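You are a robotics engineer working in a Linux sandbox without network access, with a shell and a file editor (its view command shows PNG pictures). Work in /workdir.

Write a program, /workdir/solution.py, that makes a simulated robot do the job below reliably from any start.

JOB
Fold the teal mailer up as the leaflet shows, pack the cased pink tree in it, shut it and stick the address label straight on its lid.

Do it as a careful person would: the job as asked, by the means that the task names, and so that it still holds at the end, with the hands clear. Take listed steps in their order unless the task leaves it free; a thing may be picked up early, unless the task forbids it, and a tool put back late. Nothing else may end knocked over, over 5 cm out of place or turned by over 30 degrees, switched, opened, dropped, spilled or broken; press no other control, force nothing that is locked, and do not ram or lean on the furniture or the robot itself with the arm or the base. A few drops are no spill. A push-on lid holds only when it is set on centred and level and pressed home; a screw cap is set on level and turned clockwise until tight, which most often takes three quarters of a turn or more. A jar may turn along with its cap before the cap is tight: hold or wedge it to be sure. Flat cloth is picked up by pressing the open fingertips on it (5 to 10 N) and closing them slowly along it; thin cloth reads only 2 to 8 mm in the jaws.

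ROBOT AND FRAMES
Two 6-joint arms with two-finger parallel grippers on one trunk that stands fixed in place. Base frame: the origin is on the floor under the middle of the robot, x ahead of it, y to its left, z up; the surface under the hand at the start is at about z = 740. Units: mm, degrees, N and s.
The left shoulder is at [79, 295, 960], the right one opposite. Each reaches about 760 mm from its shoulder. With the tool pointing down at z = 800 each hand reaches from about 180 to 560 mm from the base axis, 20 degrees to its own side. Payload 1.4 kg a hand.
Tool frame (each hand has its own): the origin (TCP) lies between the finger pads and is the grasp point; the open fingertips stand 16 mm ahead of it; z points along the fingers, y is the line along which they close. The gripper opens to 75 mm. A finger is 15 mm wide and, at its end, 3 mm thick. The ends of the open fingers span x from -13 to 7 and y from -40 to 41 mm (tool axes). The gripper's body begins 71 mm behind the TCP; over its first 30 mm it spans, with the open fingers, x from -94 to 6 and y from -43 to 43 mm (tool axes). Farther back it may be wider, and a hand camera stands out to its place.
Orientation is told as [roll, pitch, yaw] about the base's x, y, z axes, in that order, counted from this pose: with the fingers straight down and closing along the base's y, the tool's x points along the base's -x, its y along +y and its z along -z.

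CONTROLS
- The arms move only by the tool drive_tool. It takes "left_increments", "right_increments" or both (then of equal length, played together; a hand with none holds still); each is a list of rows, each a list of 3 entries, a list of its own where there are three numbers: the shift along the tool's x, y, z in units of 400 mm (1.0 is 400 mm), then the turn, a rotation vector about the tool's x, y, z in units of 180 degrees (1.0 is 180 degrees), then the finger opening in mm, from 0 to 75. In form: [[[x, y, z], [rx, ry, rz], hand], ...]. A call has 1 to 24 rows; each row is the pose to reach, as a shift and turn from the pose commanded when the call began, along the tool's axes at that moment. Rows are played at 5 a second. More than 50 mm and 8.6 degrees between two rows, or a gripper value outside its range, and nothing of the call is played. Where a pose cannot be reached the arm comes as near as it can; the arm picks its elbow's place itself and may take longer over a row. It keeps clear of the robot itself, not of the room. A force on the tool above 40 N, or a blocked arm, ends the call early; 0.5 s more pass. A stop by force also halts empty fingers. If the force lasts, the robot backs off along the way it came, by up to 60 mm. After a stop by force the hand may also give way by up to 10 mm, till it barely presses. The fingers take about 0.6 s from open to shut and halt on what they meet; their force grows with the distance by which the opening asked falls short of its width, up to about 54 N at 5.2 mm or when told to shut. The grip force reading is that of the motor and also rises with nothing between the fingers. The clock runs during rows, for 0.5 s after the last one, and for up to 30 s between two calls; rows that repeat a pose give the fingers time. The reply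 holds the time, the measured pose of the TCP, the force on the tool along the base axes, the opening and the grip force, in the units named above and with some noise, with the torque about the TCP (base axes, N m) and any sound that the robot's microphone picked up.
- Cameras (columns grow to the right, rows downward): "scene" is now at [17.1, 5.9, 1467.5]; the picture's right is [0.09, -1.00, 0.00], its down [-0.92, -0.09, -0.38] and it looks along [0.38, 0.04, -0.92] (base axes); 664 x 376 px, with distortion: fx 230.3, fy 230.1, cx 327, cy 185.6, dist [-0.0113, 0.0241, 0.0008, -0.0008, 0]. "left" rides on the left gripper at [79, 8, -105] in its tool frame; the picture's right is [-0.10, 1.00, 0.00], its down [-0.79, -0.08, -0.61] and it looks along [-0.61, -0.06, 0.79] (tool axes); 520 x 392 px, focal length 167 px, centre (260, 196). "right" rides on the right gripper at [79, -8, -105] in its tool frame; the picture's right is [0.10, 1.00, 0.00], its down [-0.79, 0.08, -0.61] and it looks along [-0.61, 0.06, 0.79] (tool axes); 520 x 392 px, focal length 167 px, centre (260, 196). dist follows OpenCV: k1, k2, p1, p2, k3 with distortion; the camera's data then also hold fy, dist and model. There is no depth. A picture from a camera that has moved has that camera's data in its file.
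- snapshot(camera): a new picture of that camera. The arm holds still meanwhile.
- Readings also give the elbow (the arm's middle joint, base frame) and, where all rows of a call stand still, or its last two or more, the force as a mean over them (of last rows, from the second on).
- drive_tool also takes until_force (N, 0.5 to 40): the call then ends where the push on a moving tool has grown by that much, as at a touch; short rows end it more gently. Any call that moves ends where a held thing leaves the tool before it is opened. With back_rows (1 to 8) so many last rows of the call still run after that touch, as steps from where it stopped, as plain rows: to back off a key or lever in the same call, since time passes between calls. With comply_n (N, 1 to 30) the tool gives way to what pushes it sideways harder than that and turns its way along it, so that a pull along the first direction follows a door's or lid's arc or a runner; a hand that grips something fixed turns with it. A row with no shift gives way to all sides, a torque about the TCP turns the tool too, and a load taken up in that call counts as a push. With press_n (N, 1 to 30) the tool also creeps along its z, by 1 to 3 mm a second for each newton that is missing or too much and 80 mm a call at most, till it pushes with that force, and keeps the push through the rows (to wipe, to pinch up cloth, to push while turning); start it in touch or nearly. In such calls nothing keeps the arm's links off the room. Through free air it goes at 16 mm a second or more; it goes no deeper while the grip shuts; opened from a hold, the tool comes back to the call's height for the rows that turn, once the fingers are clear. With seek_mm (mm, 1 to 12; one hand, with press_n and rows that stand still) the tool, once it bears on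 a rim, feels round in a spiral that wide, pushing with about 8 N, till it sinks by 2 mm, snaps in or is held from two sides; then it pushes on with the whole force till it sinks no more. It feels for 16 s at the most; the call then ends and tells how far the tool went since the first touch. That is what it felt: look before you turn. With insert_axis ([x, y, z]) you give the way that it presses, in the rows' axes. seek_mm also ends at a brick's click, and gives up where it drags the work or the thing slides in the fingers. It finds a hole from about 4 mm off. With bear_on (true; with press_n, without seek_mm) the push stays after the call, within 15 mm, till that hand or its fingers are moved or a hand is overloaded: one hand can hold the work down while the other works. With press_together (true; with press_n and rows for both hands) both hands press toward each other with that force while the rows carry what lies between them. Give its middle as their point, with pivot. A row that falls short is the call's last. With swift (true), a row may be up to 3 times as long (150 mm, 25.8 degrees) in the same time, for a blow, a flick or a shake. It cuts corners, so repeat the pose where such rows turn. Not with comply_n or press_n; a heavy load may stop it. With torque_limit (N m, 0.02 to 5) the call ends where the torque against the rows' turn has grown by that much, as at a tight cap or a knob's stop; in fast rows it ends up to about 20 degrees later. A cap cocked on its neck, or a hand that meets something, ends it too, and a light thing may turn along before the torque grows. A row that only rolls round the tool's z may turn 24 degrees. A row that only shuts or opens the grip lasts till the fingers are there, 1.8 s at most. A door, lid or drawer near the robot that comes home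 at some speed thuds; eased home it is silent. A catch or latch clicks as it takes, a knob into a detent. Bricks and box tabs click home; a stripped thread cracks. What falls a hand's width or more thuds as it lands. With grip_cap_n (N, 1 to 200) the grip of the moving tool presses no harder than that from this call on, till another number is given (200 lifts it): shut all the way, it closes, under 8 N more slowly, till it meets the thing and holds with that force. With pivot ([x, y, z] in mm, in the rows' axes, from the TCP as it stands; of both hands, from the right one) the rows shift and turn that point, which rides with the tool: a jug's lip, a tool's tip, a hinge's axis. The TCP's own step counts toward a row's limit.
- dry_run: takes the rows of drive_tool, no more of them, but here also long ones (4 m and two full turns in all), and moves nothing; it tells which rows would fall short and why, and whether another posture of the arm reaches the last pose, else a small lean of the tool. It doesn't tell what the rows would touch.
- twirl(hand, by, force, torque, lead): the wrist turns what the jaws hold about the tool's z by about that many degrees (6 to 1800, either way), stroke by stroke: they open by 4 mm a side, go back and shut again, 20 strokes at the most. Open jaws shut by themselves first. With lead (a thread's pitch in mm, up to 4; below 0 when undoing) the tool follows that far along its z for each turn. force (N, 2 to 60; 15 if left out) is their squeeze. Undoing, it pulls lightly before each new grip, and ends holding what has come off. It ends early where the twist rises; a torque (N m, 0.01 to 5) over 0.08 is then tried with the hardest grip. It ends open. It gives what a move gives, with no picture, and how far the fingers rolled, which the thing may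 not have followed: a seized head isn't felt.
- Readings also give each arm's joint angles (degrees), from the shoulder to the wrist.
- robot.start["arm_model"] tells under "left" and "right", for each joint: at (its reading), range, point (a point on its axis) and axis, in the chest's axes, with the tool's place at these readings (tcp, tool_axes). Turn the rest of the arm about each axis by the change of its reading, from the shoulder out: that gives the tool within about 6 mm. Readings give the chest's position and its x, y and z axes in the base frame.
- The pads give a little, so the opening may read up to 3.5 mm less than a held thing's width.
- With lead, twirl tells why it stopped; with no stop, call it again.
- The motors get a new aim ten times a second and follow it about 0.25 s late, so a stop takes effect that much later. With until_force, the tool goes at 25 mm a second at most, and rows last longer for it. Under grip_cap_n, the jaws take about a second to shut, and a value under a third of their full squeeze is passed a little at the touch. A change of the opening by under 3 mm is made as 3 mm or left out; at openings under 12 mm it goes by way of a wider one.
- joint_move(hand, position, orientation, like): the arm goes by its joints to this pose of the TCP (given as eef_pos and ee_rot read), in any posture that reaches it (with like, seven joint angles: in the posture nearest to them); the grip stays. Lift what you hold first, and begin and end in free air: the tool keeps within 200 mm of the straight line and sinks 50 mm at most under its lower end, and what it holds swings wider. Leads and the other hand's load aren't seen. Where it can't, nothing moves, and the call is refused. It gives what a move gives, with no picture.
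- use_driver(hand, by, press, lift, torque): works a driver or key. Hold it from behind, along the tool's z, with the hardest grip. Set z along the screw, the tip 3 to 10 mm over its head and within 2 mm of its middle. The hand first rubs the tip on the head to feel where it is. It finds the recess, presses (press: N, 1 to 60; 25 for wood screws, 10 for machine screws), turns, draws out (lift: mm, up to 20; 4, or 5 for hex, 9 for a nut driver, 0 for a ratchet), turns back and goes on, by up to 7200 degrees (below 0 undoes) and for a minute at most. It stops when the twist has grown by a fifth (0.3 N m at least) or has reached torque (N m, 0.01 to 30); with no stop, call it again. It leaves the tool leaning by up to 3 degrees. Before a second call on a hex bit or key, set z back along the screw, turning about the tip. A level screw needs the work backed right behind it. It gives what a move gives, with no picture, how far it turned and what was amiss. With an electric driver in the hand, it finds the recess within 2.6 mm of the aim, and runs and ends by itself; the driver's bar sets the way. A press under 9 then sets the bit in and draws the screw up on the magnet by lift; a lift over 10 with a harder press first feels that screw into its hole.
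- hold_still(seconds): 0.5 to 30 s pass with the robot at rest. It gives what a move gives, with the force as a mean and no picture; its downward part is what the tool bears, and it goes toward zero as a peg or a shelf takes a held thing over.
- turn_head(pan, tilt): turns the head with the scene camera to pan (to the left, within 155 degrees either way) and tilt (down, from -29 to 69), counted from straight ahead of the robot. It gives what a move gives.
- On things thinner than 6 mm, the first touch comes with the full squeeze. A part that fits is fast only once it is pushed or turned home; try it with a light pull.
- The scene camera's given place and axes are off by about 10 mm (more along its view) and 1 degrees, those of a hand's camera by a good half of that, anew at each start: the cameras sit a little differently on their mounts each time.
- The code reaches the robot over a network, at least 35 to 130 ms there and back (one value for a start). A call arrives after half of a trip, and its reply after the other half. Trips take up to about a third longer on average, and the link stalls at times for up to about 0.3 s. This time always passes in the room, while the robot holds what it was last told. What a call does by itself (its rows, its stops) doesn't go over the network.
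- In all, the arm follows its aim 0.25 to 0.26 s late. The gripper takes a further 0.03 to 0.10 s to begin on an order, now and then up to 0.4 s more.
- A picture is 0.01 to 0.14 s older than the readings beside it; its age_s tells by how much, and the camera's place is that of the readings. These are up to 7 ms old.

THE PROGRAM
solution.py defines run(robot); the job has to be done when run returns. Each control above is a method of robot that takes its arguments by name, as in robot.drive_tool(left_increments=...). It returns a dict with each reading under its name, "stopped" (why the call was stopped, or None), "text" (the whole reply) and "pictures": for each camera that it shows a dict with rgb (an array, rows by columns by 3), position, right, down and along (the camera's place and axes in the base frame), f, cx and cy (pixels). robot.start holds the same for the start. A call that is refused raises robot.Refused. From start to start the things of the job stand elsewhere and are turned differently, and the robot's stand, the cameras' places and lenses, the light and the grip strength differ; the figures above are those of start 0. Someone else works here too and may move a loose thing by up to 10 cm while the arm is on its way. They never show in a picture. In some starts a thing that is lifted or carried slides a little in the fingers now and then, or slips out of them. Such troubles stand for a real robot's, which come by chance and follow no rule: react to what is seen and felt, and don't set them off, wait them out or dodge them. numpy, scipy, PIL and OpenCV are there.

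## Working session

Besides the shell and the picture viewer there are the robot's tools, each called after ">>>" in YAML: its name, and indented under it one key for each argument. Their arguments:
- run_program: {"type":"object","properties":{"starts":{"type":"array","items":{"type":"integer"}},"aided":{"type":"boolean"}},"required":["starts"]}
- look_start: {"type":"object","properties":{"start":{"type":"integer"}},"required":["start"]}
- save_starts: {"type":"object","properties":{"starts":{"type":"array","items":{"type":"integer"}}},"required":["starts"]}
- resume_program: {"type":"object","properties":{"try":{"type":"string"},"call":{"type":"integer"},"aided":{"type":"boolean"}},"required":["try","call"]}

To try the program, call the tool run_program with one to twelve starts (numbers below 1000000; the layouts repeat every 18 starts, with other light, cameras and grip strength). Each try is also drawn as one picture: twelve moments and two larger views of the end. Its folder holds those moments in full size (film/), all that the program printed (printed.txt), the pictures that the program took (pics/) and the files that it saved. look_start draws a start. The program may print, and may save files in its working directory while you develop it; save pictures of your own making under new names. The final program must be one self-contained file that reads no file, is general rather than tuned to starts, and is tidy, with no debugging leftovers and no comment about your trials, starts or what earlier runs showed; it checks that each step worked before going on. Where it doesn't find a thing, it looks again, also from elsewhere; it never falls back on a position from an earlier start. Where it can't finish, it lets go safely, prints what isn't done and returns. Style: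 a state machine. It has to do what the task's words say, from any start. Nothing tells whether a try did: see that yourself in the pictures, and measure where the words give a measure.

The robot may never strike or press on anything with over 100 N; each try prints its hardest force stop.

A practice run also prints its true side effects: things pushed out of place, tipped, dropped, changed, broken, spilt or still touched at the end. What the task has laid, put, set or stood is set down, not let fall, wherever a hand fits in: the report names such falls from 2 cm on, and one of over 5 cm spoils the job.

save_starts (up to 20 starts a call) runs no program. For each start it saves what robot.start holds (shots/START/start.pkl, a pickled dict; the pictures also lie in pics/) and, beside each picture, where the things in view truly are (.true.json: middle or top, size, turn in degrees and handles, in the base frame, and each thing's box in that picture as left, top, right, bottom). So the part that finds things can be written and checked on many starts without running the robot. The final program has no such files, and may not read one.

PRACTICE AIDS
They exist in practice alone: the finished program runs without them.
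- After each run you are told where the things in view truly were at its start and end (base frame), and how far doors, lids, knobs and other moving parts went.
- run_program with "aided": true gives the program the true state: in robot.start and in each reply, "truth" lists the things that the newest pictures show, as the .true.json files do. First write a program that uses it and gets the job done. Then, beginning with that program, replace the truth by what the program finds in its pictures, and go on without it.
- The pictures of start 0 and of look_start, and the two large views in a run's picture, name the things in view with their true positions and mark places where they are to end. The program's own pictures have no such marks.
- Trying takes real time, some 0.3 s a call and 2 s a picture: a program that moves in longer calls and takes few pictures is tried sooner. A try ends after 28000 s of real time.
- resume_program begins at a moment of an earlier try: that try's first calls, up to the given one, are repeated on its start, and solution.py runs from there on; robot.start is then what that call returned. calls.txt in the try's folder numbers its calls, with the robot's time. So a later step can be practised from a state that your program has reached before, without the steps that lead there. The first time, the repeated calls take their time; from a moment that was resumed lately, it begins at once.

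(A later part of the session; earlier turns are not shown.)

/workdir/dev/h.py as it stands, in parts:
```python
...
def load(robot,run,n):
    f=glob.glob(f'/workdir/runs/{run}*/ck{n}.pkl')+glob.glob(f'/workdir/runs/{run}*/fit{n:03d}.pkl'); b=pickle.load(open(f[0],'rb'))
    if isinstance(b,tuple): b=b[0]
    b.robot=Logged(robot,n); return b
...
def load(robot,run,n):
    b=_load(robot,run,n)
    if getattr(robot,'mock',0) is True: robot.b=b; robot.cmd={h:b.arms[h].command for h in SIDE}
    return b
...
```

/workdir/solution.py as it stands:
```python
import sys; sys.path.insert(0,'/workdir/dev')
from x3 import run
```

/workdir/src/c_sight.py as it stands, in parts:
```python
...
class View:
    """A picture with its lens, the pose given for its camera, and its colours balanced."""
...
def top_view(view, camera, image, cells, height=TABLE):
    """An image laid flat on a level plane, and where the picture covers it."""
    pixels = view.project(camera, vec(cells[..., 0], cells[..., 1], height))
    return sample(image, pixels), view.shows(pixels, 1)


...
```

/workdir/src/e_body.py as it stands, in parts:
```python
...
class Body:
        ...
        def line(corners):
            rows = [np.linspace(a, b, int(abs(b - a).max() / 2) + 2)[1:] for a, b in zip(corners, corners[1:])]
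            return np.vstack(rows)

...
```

```bash
cd /workdir; cat src/e_body.py
```

```text
from d_belief import *

# ---------------------------------------------------------------------------
# Moving the arms to true poses, and looking
# ---------------------------------------------------------------------------


class Trouble(Exception):
    """A step has not gone as it should."""


class Stroke:
    """Poses for a tool to pass, with its opening and the force that its point `at` exerts at each."""

    def __init__(self, poses, gap=None, force=(0, 0, 0), at=None):
        self.poses, self.at = np.reshape(poses, (-1, 4, 4)), at
        self.gaps = None if gap is None else np.broadcast_to(gap, len(self.poses))
        self.forces = np.broadcast_to(force, (len(self.poses), 3))


class Arm:
    def __init__(self, hand, start):
        self.hand, self.gap = hand, 75.0
        self.read(start)
        self.adopt()
        self.given_mount = inv(self.measured) @ View(start['pictures'][hand]).given
        self.mount = self.given_mount

    def read(self, reply):
        R = Rotation.from_euler('xyz', reply[f'{self.hand}_ee_rot'], degrees=True)
        self.measured = shift(reply[f'{self.hand}_eef_pos']) @ spin(R.as_rotvec(degrees=True)) @ DOWN
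        self.q = inverse(self.hand, self.measured)
        self.opening = reply[f'{self.hand}_finger_gap']

    def adopt(self):
        """Take the measured pose as the commanded one."""
        self.command, self.goal = self.measured, self.q
        self.force, self.contact, self.lead = np.zeros(3), TIP, np.zeros(6)

    @property
    def load(self):
        """Torques of the motors beyond the arm's weight."""
        return STIFFNESS * np.radians(inverse(self.hand, self.command) - self.q)

    def lead_rows(self, goals):
        """How far each joint's command has to be ahead of it, against friction."""
        leads = []
        for step in np.diff(np.vstack([self.goal, goals]), axis=0):
            moving = abs(step) > 0.02
            self.lead = np.where(moving, np.clip(self.lead + 2 * step, -FRICTION, FRICTION), self.lead)
            leads.append(self.lead)
        return np.array(leads)


def row_count(A, B, pace, turn):
    return int(np.ceil(max(norm(B[:3, 3] - A[:3, 3]) / pace, norm(rotvec(inv(A) @ B)) / turn, 1e-6)))


class Body:
    """The robot together with what is believed about it and the mailer."""

    def __init__(self, robot):
        self.robot, self.belief, self.room = robot, Belief(), None
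        self.arms = {hand: Arm(hand, robot.start) for hand in SIDE}
        self.random = np.random.default_rng(0)

    def call(self, control, **arguments):
        try:
            reply = getattr(self.robot, control)(**arguments)
        except self.robot.Refused as refusal:
            raise Trouble(f'{control} was refused: {refusal}')
        if 'time_s' in reply:
            for arm in self.arms.values():
                arm.read(reply)
        return reply

    def tool(self, hand):
        arm = self.arms[hand]
        return self.belief.tool(hand, arm.q, arm.load)

    def aim(self, hand):
        return self.belief.tool(hand, self.arms[hand].goal)

    def balls(self, hand):
        arm = self.arms[hand]
        return self.belief.balls(hand, arm.q, max(arm.opening, 0), arm.load)

    def wait(self, seconds):
        for part in np.diff(np.linspace(0, seconds, int(np.ceil(seconds / 30)) + 1)):
            self.call('hold_still', seconds=float(part))

    def play(self, tracks, rest=0, **options):
        """Play rows of (joint goals, openings, forces) for one hand or both; returns the replies' text."""
        commands, gaps = {}, {}
        for hand, (goals, openings, forces) in tracks.items():
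            arm = self.arms[hand]
            torques = (levers(hand, goals, apply(forward(hand, goals), arm.contact)) @ forces[..., None])[..., 0]
            q = goals + arm.lead_rows(goals) + torques * (FLEX + np.degrees(1 / STIFFNESS))
            commands[hand] = np.concatenate([[arm.command], forward(hand, np.clip(q, Q_MIN + 1, Q_MAX - 1))])
            gaps[hand] = np.clip(openings, 0, 75)
            arm.goal, arm.gap, arm.force = goals[-1], gaps[hand][-1], forces[-1]
        rows = []
        for i in range(len(goals)):
            count = max(row_count(C[i], C[i + 1], 48, 8.4) for C in commands.values())
            rows += [{hand: (blend(C[i], C[i + 1], (k + 1) / count), gaps[hand][i]) for hand, C in commands.items()}
                     for k in range(count)]
        rows += rest * rows[-1:]
        text = ''
        for first in range(0, len(rows), 24):
            chunk = rows[first:first + 24]
            for hand in tracks:
                steps = inv(self.arms[hand].command) @ np.array([row[hand][0] for row in chunk])
                options[f'{hand}_increments'] = [
                    [(step[:3, 3] / 400).tolist(), (rotvec(step) / 180).tolist(), float(row[hand][1])]
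                    for step, row in zip(steps, chunk)]
            reply = self.call('drive_tool', **options)
            text += reply['text']
            if reply['stopped'] or 'out of reach' in reply['text']:
                for hand in tracks:
                    self.arms[hand].adopt()
                raise Trouble(f'a move ended early: {reply["stopped"] or "out of reach"}')
            for hand in tracks:
                self.arms[hand].command = chunk[-1][hand][0]
        return text

    def move(self, strokes, pace=20, turn=5, rest=0, **options):
        """Move the tools along straight lines through the poses of their strokes."""
        keys = {}
        for hand, stroke in strokes.items():
            arm = self.arms[hand]
            arm.contact = arm.contact if stroke.at is None else stroke.at
            gaps = np.full(len(stroke.poses), arm.gap) if stroke.gaps is None else stroke.gaps
            keys[hand] = (np.concatenate([[self.aim(hand)], stroke.poses]), np.r_[arm.gap, gaps],
                          np.vstack([arm.force, stroke.forces]))
        parts = {hand: [] for hand in keys}
        for i in range(len(stroke.poses)):
            count = max(max(row_count(poses[i], poses[i + 1], pace, turn), int(norm(forces[i + 1] - forces[i]) / 5))
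                        for poses, _, forces in keys.values())
            t = np.arange(1, count + 1) / count
            for hand, (poses, gaps, forces) in keys.items():
                goals = self.belief.joints(hand, blend(poses[i], poses[i + 1], t))
                if joint_margin(goals).min() < 0:
                    raise Trouble(f'the {hand} hand cannot follow its path')
                parts[hand].append((goals, gaps[i] + t * (gaps[i + 1] - gaps[i]),
                                    forces[i] + t[:, None] * (forces[i + 1] - forces[i])))
        return self.play({hand: [np.concatenate(p) for p in zip(*parts[hand])] for hand in parts}, rest, **options)

    def go(self, hand, poses, gap=None, force=(0, 0, 0), at=None, **options):
        return self.move({hand: Stroke(poses, gap, force, at)}, **options)

    def grip(self, hand, gap, rest=3, **options):
        arm = self.arms[hand]
        return self.play({hand: (arm.goal[None], np.array([gap]), arm.force[None])}, rest, **options)

    def settle(self, hand, pose=None, within=0.8):
        """In free air, trim the command until the fingertips are where they should be."""
        arm = self.arms[hand]
        if pose is not None:
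            self.go(hand, pose, rest=1)
        for _ in range(4):
            if norm(apply(arm.measured, TIP) - apply(forward(hand, arm.goal), TIP)) < within:
                return
            miss = arm.goal - arm.q
            arm.lead = np.clip(arm.lead + miss + 0.5 * FRICTION * np.sign(miss) * (abs(miss) > 0.08), -1.2, 1.2)
            self.grip(hand, arm.gap, rest=1)

    def clearance(self, hand, q, gap):
        """Distances of an arm at the readings q from the mailer, the room, the plate and the other arm."""
        centres, radii = self.belief.balls(hand, q, gap)
        card = card_distance(self.belief.box @ folded(self.belief.folds), centres).min(0)
        others, other_radii = self.balls(OTHER[hand])
        other = (norm(centres[..., None, :] - others) - other_radii).min(-1)
        room = self.room.distance(centres) if self.room else centres[..., 2] - TABLE
        plate = (centres @ PLATE[:, :3].T + PLATE[:, 3]).max(-1)
        return (np.stack([card, room, plate, other - 10], -2) - radii).min(-1)

    def travel(self, hand, pose, gap=None):
        """Take a hand through free air to a pose, by way of other poses where the direct way is too close."""
        arm = self.arms[hand]
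        gap = arm.gap if gap is None else gap
        start, end = arm.goal, self.belief.joints(hand, pose)
        if joint_margin(end) < 0:
            raise Trouble(f'the {hand} hand cannot reach its place')
        if gap < arm.gap - 3:
            self.grip(hand, gap, rest=2)
        ends = np.minimum(self.clearance(hand, np.array([start, end]), arm.gap), 25)

        def line(corners):
            rows = [np.linspace(a, b, int(abs(b - a).max() / 2) + 2)[1:] for a, b in zip(corners, corners[1:])]
            return np.vstack(rows)

        def lack(q):
            tips = apply(forward(hand, np.vstack([start, q])), TIP)
            way = np.cumsum(norm(np.diff(tips, axis=0)))[:, None]
            needed = np.minimum(np.minimum(ends[0] + way / 8, ends[1] + (way[-1] - way) / 8) - 3, 22)
            return max((needed - self.clearance(hand, q, arm.gap)).max(), -joint_margin(q).min())

        def lifted(M, height, lean):
            return self.belief.joints(hand, shift(0, 0, (1 - lean) * height) @ M @ shift(0, 0, -lean * height))

        ways = [[]] + [[lifted(self.aim(hand), height, lean), lifted(pose, height, lean)]
                       for height in (40, 90, 150, 220) for lean in (0, 0.5, 1)]
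        best = (np.inf, None)
        for attempt in range(250):
            way = ways[attempt] if attempt < len(ways) else [
                lifted(shift(self.random.normal(0, 30, 3)) @ M, *self.random.uniform((20, 0), (200, 1)))
                for M in (self.aim(hand), pose)]
            if attempt >= len(ways) and attempt % 2:
                way.insert(1, np.mean(way, 0) + self.random.normal((0, -10, -10, 0, 0, 0), 18))
            q = line([start, *way, end])
            best = min(best, (lack(q), q), key=lambda b: b[0])
            if best[0] <= 0:
                break
        if best[0] > 12:
            raise Trouble(f'no free way for the {hand} hand')
        q = best[1]
        tools = forward(hand, np.vstack([start, q]))
        effort = np.cumsum(np.maximum(norm(np.diff(tools[:, :3, 3], axis=0)) / 36,
                                      norm(rotvec(inv(tools[:-1]) @ tools[1:])) / 8))
        marks = np.linspace(0, effort[-1], int(effort[-1]) + 2)[1:]
        q = vec(*[np.interp(marks, np.r_[0, effort], column) for column in np.vstack([start, q]).T])
        self.play({hand: (q, np.full(len(q), arm.gap), np.zeros((len(q), 3)))}, rest=1)
        if gap != arm.gap:
            self.grip(hand, gap, rest=2)

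    def snapshot(self, camera):
        return View(self.call('snapshot', camera=camera)['pictures'][camera])

    def camera(self, name, view, x=None):
        """The true pose of the camera that took a picture just now."""
        if name == 'scene':
            return self.belief.scene(view.given, x)
        arm = self.arms[name]
        return self.belief.tool(name, inverse(name, view.given @ inv(arm.given_mount)), arm.load, x) @ arm.mount

    def fit(self, name, view):
        parts = [self.balls(hand) for hand in SIDE]
        riding = np.concatenate([np.full(len(radii), hand == name) for hand, (_, radii) in zip(SIDE, parts)])
        noise = np.repeat((0.3, 0.03) if name == 'scene' else (0.7, 0.15), 3)
        return self.belief.fit(view, lambda x: self.camera(name, view, x),
                               [np.concatenate(p) for p in zip(*parts)], riding, noise)

    def look(self, name):
        """Take a picture and learn from it if the mailer fits it."""
        view = self.snapshot(name)
        fit = self.fit(name, view)
        fit.good = fit.share > 0.5 and fit.agrees.sum() > 30
        if fit.good:
            self.belief.accept(fit)
        return fit
```

```bash
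cd /workdir/dev; cat h.py m.sh x1.py x2.py x3.py
```

```text
"development harness: logging, checkpoints, truth"
import sys,pickle,os,time,glob,copy; sys.path[:0]=['/workdir/src','/workdir/dev']
from e_body import *
import e_body
np.set_printoptions(precision=1,suppress=True,linewidth=220)
class Logged:
    def __init__(s,robot,n=0): s.r=robot; s.n=n; s.start=robot.start; s.Refused=robot.Refused; s.truth={}; s.last=robot.start; s.note(robot.start); s.t0=time.time(); s.fresh=[]
    def note(s,r):
        s.fresh=[t['name'] for t in r.get('truth',[])]
        for t in r.get('truth',[]): s.truth[t['name']]=t
    def __getattr__(s,k):
        f=getattr(s.r,k)
        def g(**a):
            s.n+=1; r=f(**a); s.note(r)
            if 'time_s' in r: s.last=r
            for l in r['text'].split('\n'):
                if any(w in l for w in('reach','sound','heard','click','thud')): print('  !!',s.n,l[:200])
            if r.get('stopped'): print('  STOP',s.n,r['stopped'])
            return r
        return g
def short(n): return n.replace('teal mailer ','').replace('left ','L').replace('right ','R').replace(' wall','').replace('wall ','').replace(' flap','').replace('lid wing','wing').replace('front ear','fear').replace('back ear','bear')
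def tr(b,tag=''):
    R=b.robot; T=R.truth; B=b.belief
    est={short(p.name):a for p,a in zip(PANELS,B.folds)}
    s=' '.join(f"{short(n)} {t['now']:.0f}/{est[short(n)]:.0f}" for n,t in T.items() if 'now' in t and short(n) in est and n in R.fresh and max(abs(t['now']),abs(est[short(n)]))>1.5)
    m=T.get('teal mailer') if 'teal mailer' in R.fresh else None
    print(R.n,tag,'|',s,'|',(f"box {m['centre']} {wrap(m['yaw']+90):.0f} tilt {m['tilt']}" if m else ''),'est',spot(B.box))
def tip(b,h,tag='',at=TIP):
    M=inv(b.belief.box)@b.tool(h); A=inv(b.belief.box)@b.aim(h); r=b.robot.last
    print(b.robot.n,tag,h[0],'tip',apply(M,at),'err',apply(M,at)-apply(A,at),'F',np.array(r.get(h+'_mean force',r[h+'_ft_force'])),'gap',r[h+'_finger_gap'],r[h+'_grasp_force'])
def draw(view,fit,z=1):
    im=cv2.resize(view.rgb[...,::-1].clip(0,255).astype(np.uint8),None,fx=z,fy=z,interpolation=cv2.INTER_CUBIC)
    if fit.rims:
        for u,g in zip(fit.rims.pixels,fit.agrees): cv2.circle(im,tuple(int(v) for v in (u+.5)*z),1 if z>1 else 0,(0,255,255) if g else (0,0,255),-1)
    return im
_fit=Body.fit
def fit(s,name,view):
    R=s.robot
    if isinstance(R,Logged):
        s.robot=None; pickle.dump((s,name,view,R.truth,R.fresh),open(f'fit{R.n:03d}.pkl','wb')); s.robot=R
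    f=_fit(s,name,view)
    if isinstance(R,Logged):
        cv2.imwrite(f'fit{R.n:03d}_{name}.jpg',draw(view,f,2))
        if VERB[0] or f.share<.6: print('   fit',R.n,name,f'{f.share:.2f}',f.agrees.sum(),f.change[:6])
    return f
VERB=[1]
Body.fit=fit
def mark(b,tag=''):
    R=b.robot; b.robot=None; pickle.dump(b,open(f'ck{R.n}.pkl','wb')); b.robot=R; print('## mark',R.n,tag,f"t={R.last.get('time_s',0):.0f} real={time.time()-R.t0:.0f}")
def load(robot,run,n):
    f=glob.glob(f'/workdir/runs/{run}*/ck{n}.pkl')+glob.glob(f'/workdir/runs/{run}*/fit{n:03d}.pkl'); b=pickle.load(open(f[0],'rb'))
    if isinstance(b,tuple): b=b[0]
    b.robot=Logged(robot,n); return b
Arm.contact=TIP
class Refused(Exception): pass
class Mock:
    "perfectly tracking robot without pictures"
    Refused=Refused; mock=True
    def __init__(s): s.start=pickle.load(open('/workdir/shots/8/start.pkl','rb')); s.t=0; s.rows=[]; s.b=None; s.cmd={h:Arm(h,s.start).command for h in SIDE}; s.gap={h:75 for h in SIDE}
    def reply(s):
        r={'time_s':s.t,'stopped':None,'text':''}
        for h in SIDE:
            M=s.cmd[h]
            if s.b and norm(s.b.arms[h].force)>0: M=forward(h,s.b.arms[h].goal)
            r.update({h+'_eef_pos':M[:3,3],h+'_ee_rot':Rotation.from_matrix((M@DOWN)[:3,:3]).as_euler('xyz',degrees=True),h+'_finger_gap':s.gap[h],h+'_ft_force':[0,0,0],h+'_grasp_force':0})
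        return r
    def hold_still(s,seconds): s.t+=seconds; return s.reply()
    def turn_head(s,**k): return s.reply()
    def snapshot(s,camera):
        p=dict(s.start['pictures'][camera])
        if camera in SIDE:
            C=s.cmd[camera]@Arm(camera,s.start).given_mount; p.update(position=C[:3,3],right=C[:3,0],down=C[:3,1],along=C[:3,2])
        return {'pictures':{camera:p},'text':''}
    def drive_tool(s,**k):
        for h in SIDE:
            R=k.get(h+'_increments')
            if not R: continue
            assert len(R)<=24
            M=np.array([s.cmd[h]@shift(np.array(r[0])*400)@spin(np.array(r[1])*180) for r in R]); q=inverse(h,M)
            c,rad=arm_balls(h,q,np.array([r[2] for r in R])); d=((c@PLATE[:,:3].T+PLATE[:,3]).max(-1)-rad).min()
            if s.b:
                cl=s.b.clearance(h,s.b.arms[h].goal,R[-1][2])
                if cl[1]<-2 or cl[3]<-8: print('  MOCK clear',h,cl)
            if joint_margin(q).min()<1.5 or d<3: print('  MOCK limit',h,joint_margin(q).min().round(1),'plate',d.round(1),q[joint_margin(q).argmin()])
            s.cmd[h]=M[-1]; s.gap[h]=R[-1][2]
        s.t+=.2*len(R or k.get('left_increments'))+.5; return s.reply()
class NoFit:
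    share=1.;good=True;agrees=np.ones(99,bool);rims=None;change=np.zeros(23);gain=np.zeros((59,23));prior=spread=np.eye(23)
    def support(s,n): return 50,50
_fit2=Body.fit
Body.fit=lambda s,n,v: NoFit() if getattr(getattr(s.robot,'r',None),'mock',0) is True else _fit2(s,n,v)
_load=load
def load(robot,run,n):
    b=_load(robot,run,n)
    if getattr(robot,'mock',0) is True: robot.b=b; robot.cmd={h:b.arms[h].command for h in SIDE}
    return b
def sol(mod): open('/workdir/solution.py','w').write(f"import sys; sys.path.insert(0,'/workdir/dev')\nfrom {mod} import run\n")
#!/bin/bash
# run a module on the mock robot and make it the program
mkdir -p /tmp/mock; cd /tmp/mock; python3 -c "
import sys; sys.path.insert(0,'/workdir/dev')
import h,$1
h.sol('$1'); $1.run(h.Mock()); print('mock ok')" 2>&1 | ${2:-grep -v -E "tip|est"} | tail -${3:-15}
from h import *
def park(h): return posed((300,430*SIDE[h],1020),25*SIDE[h],-20)
def begin(robot):
    b=Body(Logged(robot))
    for h,s in SIDE.items():
        b.travel(h,posed((420,250*s,1020),pitch=-45)); shots=[]
        for g in (0,40,75):
            b.grip(h,g); shots.append((b.snapshot(h),b.arms[h].opening))
        b.arms[h].mount,sh=fit_mount(b.arms[h].given_mount,shots); print(sh,(inv(b.arms[h].given_mount)@b.arms[h].mount)[:3,3])
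        b.travel(h,park(h))
    v=b.snapshot('scene'); sc,W=find_blank(v,v.given,lambda p:p[:,0]<185); b.belief.expect_box(W)
    f=b.fit('scene',v); b.belief.accept(f); tr(b,'scene')
    c=apply(b.belief.box,(30,0,0))
    for h,s in SIDE.items():
        for x,y,z,yaw,pitch,roll in ((20,60,150,-20,-10,0),(-20,60,110,-80,-15,20),(0,30,100,-80,-15,-25),(20,40,90,30,-10,-20),(30,0,80,-20,-30,25),(-40,90,90,-120,0,0)):
            M=posed(c+(x,s*y,z),s*yaw,pitch,s*roll)
            if joint_margin(b.belief.joints(h,M))<5: print('skip'); continue
            b.travel(h,M); b.look(h); tip(b,h)
        b.travel(h,park(h)); tr(b)
    mark(b,'calibrated'); return b
def run(robot):
    b=begin(robot)
from h import *
from x1 import park
def pinch(b,h,name,C,width,flip=0,pitch=0,press=14,cap=12,top=45,inset=4):
    "C: crease frame in the box frame (y outward)"
    W=b.belief.box; g=min(75,(width+inset+8)/1.04); sg=-1 if flip else 1; x0=5 if pitch<0 else -1
    def P(roll,z,g,y=-inset): return b.belief.box@C@shift(0,y,z)@spin(roll,0,0)@posed((0,0,0),180*flip,pitch,at=np.array([x0,-sg*g*.52,16]))
    b.travel(h,P(-3,40,g,-inset-3),g); b.look(h)
    b.go(h,P(-3,8,g,-inset-3)); b.settle(h); tip(b,h,'above')
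    at=np.array([x0,-sg*g*.52,16])
    b.go(h,[P(-3,2.6,g,-inset-3)]*2,force=[(0,0,0),(0,0,-press)],at=at,rest=2); tip(b,h,'pressed')
    b.grip(h,0,rest=5,grip_cap_n=cap); tip(b,h,'shut')
    g2=b.arms[h].opening; y=-inset-3+(g-g2)*.52
    try:
        for r in (10,25,top):
            b.go(h,P(r,2.6+2.5*sind(r),g2,y),force=(0,0,-press),turn=3,rest=1); tip(b,h,f'roll {r}'); b.snapshot('scene'); tr(b)
    except Trouble as e: print(e)
    b.grip(h,75,grip_cap_n=200); b.go(h,shift(0,0,30)@b.aim(h))
def run(robot):
    b=load(robot,'025',39); VERB[0]=0
    pinch(b,'left','left inner',shift(0,146.1,0),62.4)
    b.belief.expect_box(None,4,2); b.belief.expect_fold('left inner',10,8); b.belief.expect_fold('left top',10,8)
    b.travel('left',park('left')); b.look('scene'); tr(b)
    pinch(b,'right','right front ear',shift(-78,-84.7,0)@spin(0,0,180),53.4,flip=1,top=45,pitch=-25)
    b.belief.expect_box(None,4,2); b.belief.expect_fold('right front ear',22,10)
    b.travel('right',park('right')); b.look('scene'); tr(b)
    mark(b)
from h import *
from x1 import park
def run(robot):
    b=load(robot,'027',59); VERB[0]=0; h='left'; n='left inner'
    b.belief.expect_fold(n,18,2); b.belief.expect_fold('left top',0,1)
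    def P(a,r=35,dz=0): return b.belief.box@shift(-8,153,1.3+dz)@spin(a,0,0)@posed((0,r,0),0,-25,-90)
    b.travel(h,P(33,65,-10),30); b.look(h); tr(b)
    b.go(h,P(33),rest=1); tip(b,h); b.grip(h,0,grip_cap_n=25,rest=5); tip(b,h); b.snapshot('scene'); tr(b)
    a0=33
    for dwell in (0,30,60,120):
        t=time.time()
        b.go(h,[P(a) for a in np.linspace(a0,140,12)],force=(0,0,-2),rest=1); tip(b,h); b.snapshot('scene'); tr(b,'top')
        if dwell: b.wait(dwell)
        b.go(h,[P(a) for a in np.linspace(140,88,6)]); b.grip(h,30); b.snapshot('scene'); tr(b,f'dwell {dwell} real {time.time()-t:.0f}'); a0=88
        b.grip(h,0,rest=5)
    b.grip(h,30); b.wait(60); b.snapshot('scene'); tr(b,'later')
    b.go(h,P(88,90)); mark(b)
```

View /workdir/start0/pics/000_scene.png

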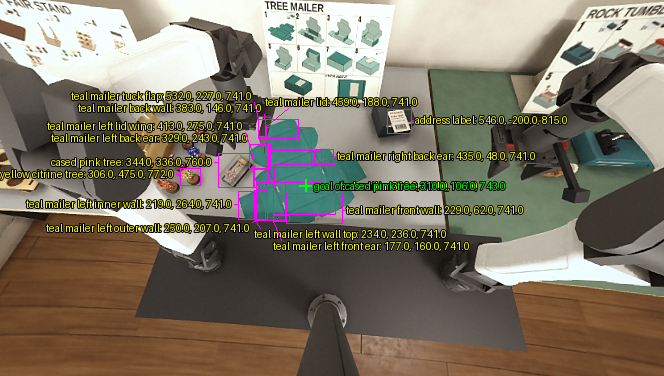

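```bash
cd /workdir; ls shots/8 shots/8/pics w | head -80; python3 -c "
import json
d=json.load(open('shots/8/pics/000_scene.true.json'))
print(type(d))
for t in (d if isinstance(d,list) else d.get('things',d)): print(t)
" | cut -c1-420
```

```text
shots/8:
pics
start.pkl

shots/8/pics:
000_left.json
000_left.png
000_left.true.json
000_right.json
000_right.png
000_right.true.json
000_scene.json
000_scene.png
000_scene.true.json

w:
a.png
b.png
cal.pkl
scenes0.png
scenes1.png
scenes2.png
z0.png
<class 'dict'>
{'name': 'teal mailer', 'centre': [401.0, 14.0, 741.0], 'size': [176.0, 118.0, 3.0], 'yaw': -96.0, 'tilt': 0, 'foot_top_z': [740.0, 743.0], 'box': [301, 140, 365, 182]}
{'name': 'cased pink tree', 'centre': [578.0, 191.0, 760.0], 'size': [100.0, 52.0, 41.0], 'yaw': 142.0, 'tilt': 0, 'foot_top_z': [740.0, 781.0], 'box': [262, 90, 296, 125]}
{'name': 'teal mailer inside', 'top': [405.0, 14.0, 743.0], 'size': [132.0, 91.0], 'yaw': -96.0}
{'name': 'address label', 'centre': [566.0, -280.0, 815.0], 'size': [56.0, 86.0, 0.0], 'yaw': -73.0, 'tilt': 0, 'foot_top_z': [814.0, 816.0], 'box': [421, 88, 451, 115]}
{'name': 'orange carnelian tree', 'centre': [371.0, 485.0, 772.0], 'size': [42.0, 42.0, 63.0], 'yaw': -90.0, 'tilt': 0, 'foot_top_z': [740.0, 803.0], 'box': [158, 151, 182, 172]}
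{'name': 'yellow citrine tree', 'centre': [406.0, 425.0, 772.0], 'size': [42.0, 42.0, 63.0], 'yaw': -90.0, 'tilt': 0, 'foot_top_z': [740.0, 803.0], 'box': [183, 141, 204, 162]}
{'name': 'purple amethyst tree', 'centre': [451.0, 485.0, 772.0], 'size': [42.0, 42.0, 63.0], 'yaw': -90.0, 'tilt': 0, 'foot_top_z': [740.0, 803.0], 'box': [165, 127, 188, 148]}
{'name': 'blue sodalite tree', 'centre': [486.0, 425.0, 772.0], 'size': [42.0, 42.0, 63.0], 'yaw': -90.0, 'tilt': 0, 'foot_top_z': [740.0, 803.0], 'box': [188, 118, 209, 138]}
{'name': 'stepped side', 'centre': [483.0, 551.0, 850.0], 'size': [6.0, 192.0, 209.0], 'yaw': -90.0, 'tilt': 0, 'foot_top_z': [746.0, 955.0], 'box': [120, 55, 168, 158]}
{'name': 'stepped side', 'centre': [483.0, 599.0, 850.0], 'size': [6.0, 192.0, 209.0], 'yaw': -90.0, 'tilt': 0, 'foot_top_z': [746.0, 955.0], 'box': [100, 53, 147, 158]}
{'name': 'slotted block', 'centre': [484.0, 575.0, 750.0], 'size': [80.0, 185.0, 20.0], 'yaw': -90.0, 'tilt': 0, 'foot_top_z': [740.0, 760.0], 'box': [133, 106, 175, 160]}
{'name': 'green aventurine tree', 'centre': [536.0, 485.0, 772.0], 'size': [42.0, 42.0, 63.0], 'yaw': -90.0, 'tilt': 0, 'foot_top_z': [740.0, 803.0], 'box': [172, 103, 193, 125]}
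{'name': 'new roller', 'centre': [531.0, -750.0, 766.0], 'size': [152.0, 29.0, 29.0], 'yaw': -90.0, 'tilt': 0, 'foot_top_z': [751.0, 780.0], 'box': [564, 119, 610, 127]}
{'name': 'roller cradle', 'centre': [531.0, -745.0, 752.0], 'size': [100.0, 44.0, 25.0], 'yaw': -90.0, 'tilt': 0, 'foot_top_z': [740.0, 765.0], 'box': [563, 116, 610, 134]}
{'name': 'red garnet tree', 'centre': [571.0, 425.0, 772.0], 'size': [42.0, 42.0, 63.0], 'yaw': -90.0, 'tilt': 0, 'foot_top_z': [740.0, 803.0], 'box': [195, 95, 214, 116]}
{'name': 'teal mailer left inner wall', 'centre': [421.0, 195.0, 741.0], 'handles': [[423.0, 215.0, 741.0]], 'moves': 'turns', 'axis': [0.99, -0.11, 0.0], 'pivot': [418.0, 166.0, 741.0], 'now': 0.0, 'shut_open': [90.0, 0.0], 'box': [261, 137, 287, 171]}
```

```bash
cd /workdir; ls runs/002_start14/pics runs/003_start8/pics | head -40; python3 - <<'E'
import json,glob
seen={}
for f in glob.glob('shots/*/pics/*.true.json'):
    d=json.load(open(f))
    L=d['things'] if 'things' in d else d
    for t in L:
        if 'mailer' in t['name'] or 'label' in t['name'] or 'feeder' in t['name']:
            if t['name'] not in seen: seen[t['name']]=t
for n,t in seen.items(): print(n,{k:v for k,v in t.items() if k in('shut_open','size','moves')})
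print(d.keys())
E
```

```text
runs/002_start14/pics:
000_left.json
000_left.png
000_right.json
000_right.png
000_scene.json
000_scene.png

runs/003_start8/pics:
000_left.json
000_left.png
000_right.json
000_right.png
000_scene.json
000_scene.png
005_left.json
005_left.png
teal mailer {'size': [176.0, 118.0, 3.0]}
teal mailer inside {'size': [132.0, 91.0]}
address label {'size': [56.0, 86.0, 0.0]}
teal mailer right back ear {'moves': 'turns', 'shut_open': [90.0, 0.0]}
teal mailer right outer wall {'moves': 'turns', 'shut_open': [90.0, 0.0]}
teal mailer right wall top {'moves': 'turns', 'shut_open': [90.0, 0.0]}
teal mailer right lid wing {'moves': 'turns', 'shut_open': [90.0, 0.0]}
teal mailer right inner wall {'moves': 'turns', 'shut_open': [90.0, 0.0]}
teal mailer back wall {'moves': 'turns', 'shut_open': [90.0, 0.0]}
teal mailer lid {'moves': 'turns', 'shut_open': [90.0, 0.0]}
teal mailer right front ear {'moves': 'turns', 'shut_open': [90.0, 0.0]}
teal mailer left inner wall {'moves': 'turns', 'shut_open': [90.0, 0.0]}
teal mailer front wall {'moves': 'turns', 'shut_open': [90.0, 0.0]}
teal mailer left lid wing {'moves': 'turns', 'shut_open': [90.0, 0.0]}
teal mailer left outer wall {'moves': 'turns', 'shut_open': [90.0, 0.0]}
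teal mailer left back ear {'moves': 'turns', 'shut_open': [90.0, 0.0]}
teal mailer left wall top {'moves': 'turns', 'shut_open': [90.0, 0.0]}
teal mailer left front ear {'moves': 'turns', 'shut_open': [90.0, 0.0]}
teal mailer tuck flap {'moves': 'turns', 'shut_open': [90.0, 0.0]}
label feeder {'size': [120.0, 118.0, 75.0]}
dict_keys(['time_s', 'things'])
```

```bash
cd /workdir; python3 - <<'E'
import cv2,numpy as np
im=cv2.imread('runs/003_start8/pics/005_left.png'); print(im.shape)
cv2.imwrite('w/a.png',cv2.resize(im,None,fx=2,fy=2,interpolation=cv2.INTER_CUBIC))
E
ls runs/*/pics | grep -c png; ls runs/028_start8 runs/028_start8/film
```

```text
(392, 520, 3)
390
runs/028_start8:
calls.txt
ck101.pkl
film
film.png
fit062.pkl
fit062_left.jpg
pics
printed.txt
solution.py

runs/028_start8/film:
00_61s.png
01_83s.png
02_95s.png
03_104s.png
04_115s.png
05_121s.png
06_163s.png
07_225s.png
08_267s.png
09_359s.png
10_400s.png
11_432s.png
```

View /workdir/w/a.png

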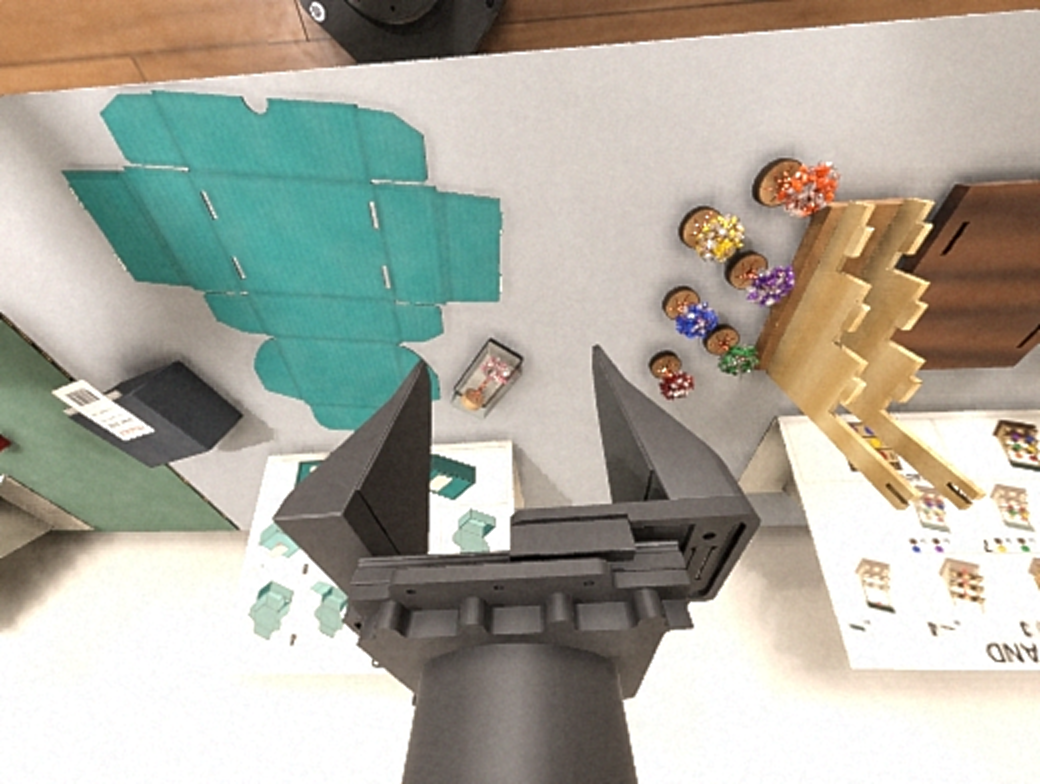

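```bash
cd /workdir; python3 - <<'E'
import cv2,numpy as np,pickle
s=pickle.load(open('shots/12/start.pkl','rb'))
im=s['pictures']['scene']['rgb'][...,::-1]
print(im.shape)
cv2.imwrite('w/a.png',cv2.resize(im[0:190,200:470],None,fx=4,fy=4,interpolation=cv2.INTER_CUBIC))
E
cat runs/028_start8/printed.txt | tail -20; ls runs/002_start14 runs/002_start14/pics; ls pics start0
```

```text
(376, 664, 3)
   fit 62 left 0.38 55 [ 0.   0.6  0.1 -0.   0.  -0.1]
62  | Linner 18/18 | box [401.0, 14.0, 742.0] -6 tilt 0 est [399.7   9.8  -6.2]
63  l tip [ -9.5 182.3  20.4] err [-1.4 -0.1  0.1] F [-0.8  1.   1.2] gap 29.6 0.2
64  l tip [-10.2 180.8  21.7] err [-2.1 -1.6  1.3] F [-0.6 -0.   0.7] gap 2.2 29.2
65  | Linner 28/18 Ltop 4/0 | box [401.0, 11.0, 741.0] -6 tilt 0 est [399.7   9.8  -6.2]
66  l tip [ -8.5 124.9  26.4] err [-0.5 -1.3  2.6] F [-0.5  0.4  3.9] gap 2.2 28.5
67 top | Linner 132/18 Ltop 8/0 | box [402.0, 13.0, 742.0] -7 tilt 0 est [399.7   9.8  -6.2]
70 dwell 0 real 20 | Linner 72/18 | box [403.0, 13.0, 742.0] -6 tilt 0 est [399.7   9.8  -6.2]
72  l tip [ -7.6 125.4  25.5] err [ 0.4 -0.8  1.7] F [ 0.7 -1.1  3.1] gap 2.2 30.1
73 top | Linner 134/18 Ltop 6/0 | box [404.0, 14.0, 742.0] -6 tilt 0 est [399.7   9.8  -6.2]
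77 dwell 30 real 49 | Linner 80/18 | box [403.0, 12.0, 742.0] -6 tilt 0 est [399.7   9.8  -6.2]
79  l tip [ -8.7 126.3  24.9] err [-0.7  0.1  1.1] F [-0.4  2.2  4.1] gap 2.2 28.0
80 top | Linner 135/18 Ltop 5/0 | box [404.0, 14.0, 742.0] -6 tilt 0 est [399.7   9.8  -6.2]
85 dwell 60 real 91 | Linner 80/18 | box [404.0, 13.0, 742.0] -7 tilt 0 est [399.7   9.8  -6.2]
87  l tip [ -7.5 126.7  24.9] err [0.5 0.5 1.1] F [-0.7  1.3  1.7] gap 2.2 28.1
88 top | Linner 136/18 Ltop 5/0 | box [406.0, 14.0, 742.0] -6 tilt 0 est [399.7   9.8  -6.2]
95 dwell 120 real 155 | Linner 81/18 | box [405.0, 13.0, 742.0] -6 tilt 0 est [399.7   9.8  -6.2]
100 later | Linner 81/18 | box [405.0, 14.0, 742.0] -6 tilt 0 est [399.7   9.8  -6.2]
## mark 101  t=432 real=371
runs/002_start14:
pics

runs/002_start14/pics:
000_left.json
000_left.png
000_right.json
000_right.png
000_scene.json
000_scene.png
pics:

start0:
pics
```

View /workdir/w/a.png

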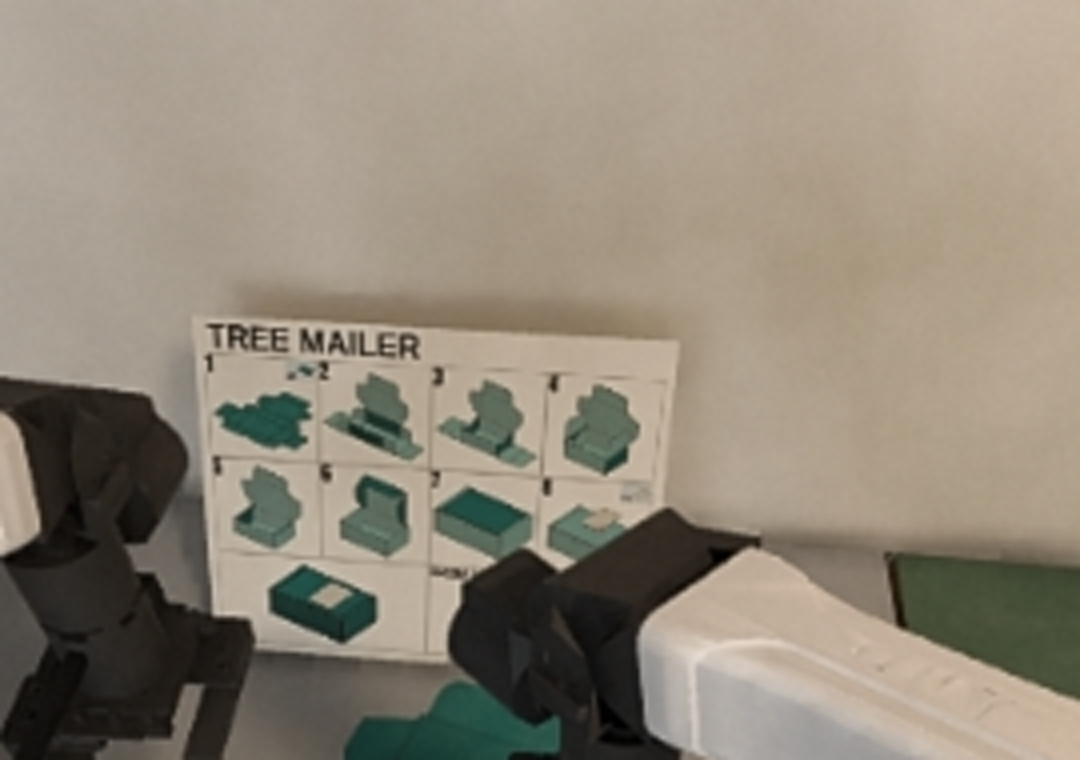

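```bash
cd /workdir; cat > dev/t13.py <<'E'
from h import *
import json
ims=[]
for n in range(18):
    s=pickle.load(open(f'/workdir/shots/{n}/start.pkl','rb')); v=View(s['pictures']['scene'])
    T={}
    for f in glob.glob(f'/workdir/shots/{n}/pics/*.true.json'):
        for t in json.load(open(f))['things']: T[t['name']]=t
    cells=vec(*np.meshgrid(np.arange(900,0,-3.),np.arange(520,-520,-3.),indexing='ij'))
    im,ok=top_view(v,v.given,v.rgb,cells); im=np.ascontiguousarray(im[...,::-1].clip(0,255).astype(np.uint8))
    for x in range(200,900,200): cv2.line(im,(0,(900-x)//3),(8,(900-x)//3),(0,0,255),1)
    cv2.drawMarker(im,(520//3,(900-400)//3),(0,0,255),0,8)
    cv2.putText(im,str(n),(12,290),0,.7,(0,255,255),2); ims.append(im)
    g=lambda k:(T[k]['centre'][:2],T[k]['yaw']) if k in T else None
    print(n,g('teal mailer'),g('cased pink tree'),g('address label'),g('label feeder'))
ims+= [0*ims[0]]*2
cv2.imwrite('/workdir/w/a.png',np.vstack([np.hstack(ims[i:i+5]) for i in range(0,20,5)]))
E
cd dev; python3 t13.py
```

```text
0 ([306.0, 104.0], -61.0) ([344.0, 336.0], 153.0) ([546.0, -200.0], -76.0) None
1 ([480.0, 21.0], -140.0) ([381.0, 323.0], 133.0) ([351.0, -277.0], -95.0) ([391.0, -281.0], -95.0)
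2 ([439.0, 99.0], -147.0) ([390.0, 389.0], 6.0) ([575.0, -251.0], -101.0) None
3 ([270.0, 54.0], -103.0) ([506.0, 261.0], -71.0) ([443.0, -250.0], -97.0) None
4 ([387.0, 115.0], -139.0) ([266.0, 305.0], -13.0) ([396.0, -253.0], -78.0) None
5 ([355.0, 7.0], -108.0) ([573.0, 179.0], -118.0) ([573.0, -325.0], -76.0) None
6 ([447.0, -77.0], -94.0) ([443.0, 235.0], 163.0) ([593.0, -402.0], -106.0) None
7 ([450.0, 137.0], 168.0) ([419.0, 338.0], 178.0) ([310.0, -298.0], -86.0) None
8 ([401.0, 14.0], -96.0) ([578.0, 191.0], 142.0) ([566.0, -280.0], -73.0) None
9 ([308.0, -2.0], -71.0) ([478.0, 314.0], 134.0) ([460.0, -307.0], -102.0) None
10 ([387.0, -41.0], -67.0) ([461.0, 225.0], -138.0) ([425.0, -353.0], -96.0) ([465.0, -358.0], -96.0)
11 ([420.0, -34.0], -88.0) ([680.0, 275.0], 71.0) ([625.0, -283.0], -104.0) None
12 ([362.0, 139.0], -105.0) ([374.0, 405.0], -164.0) ([383.0, -198.0], -103.0) None
13 ([325.0, -19.0], -81.0) ([364.0, 259.0], -135.0) ([397.0, -340.0], -90.0) None
14 ([479.0, -22.0], 97.0) ([442.0, 285.0], -33.0) ([602.0, -275.0], -126.0) None
15 ([241.0, 85.0], -104.0) ([451.0, 269.0], -39.0) ([389.0, -267.0], -94.0) None
16 ([423.0, -4.0], 34.0) ([251.0, 308.0], -95.0) ([489.0, -280.0], -86.0) None
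17 ([374.0, 12.0], 119.0) ([347.0, 313.0], 89.0) ([480.0, -263.0], -91.0) None
```

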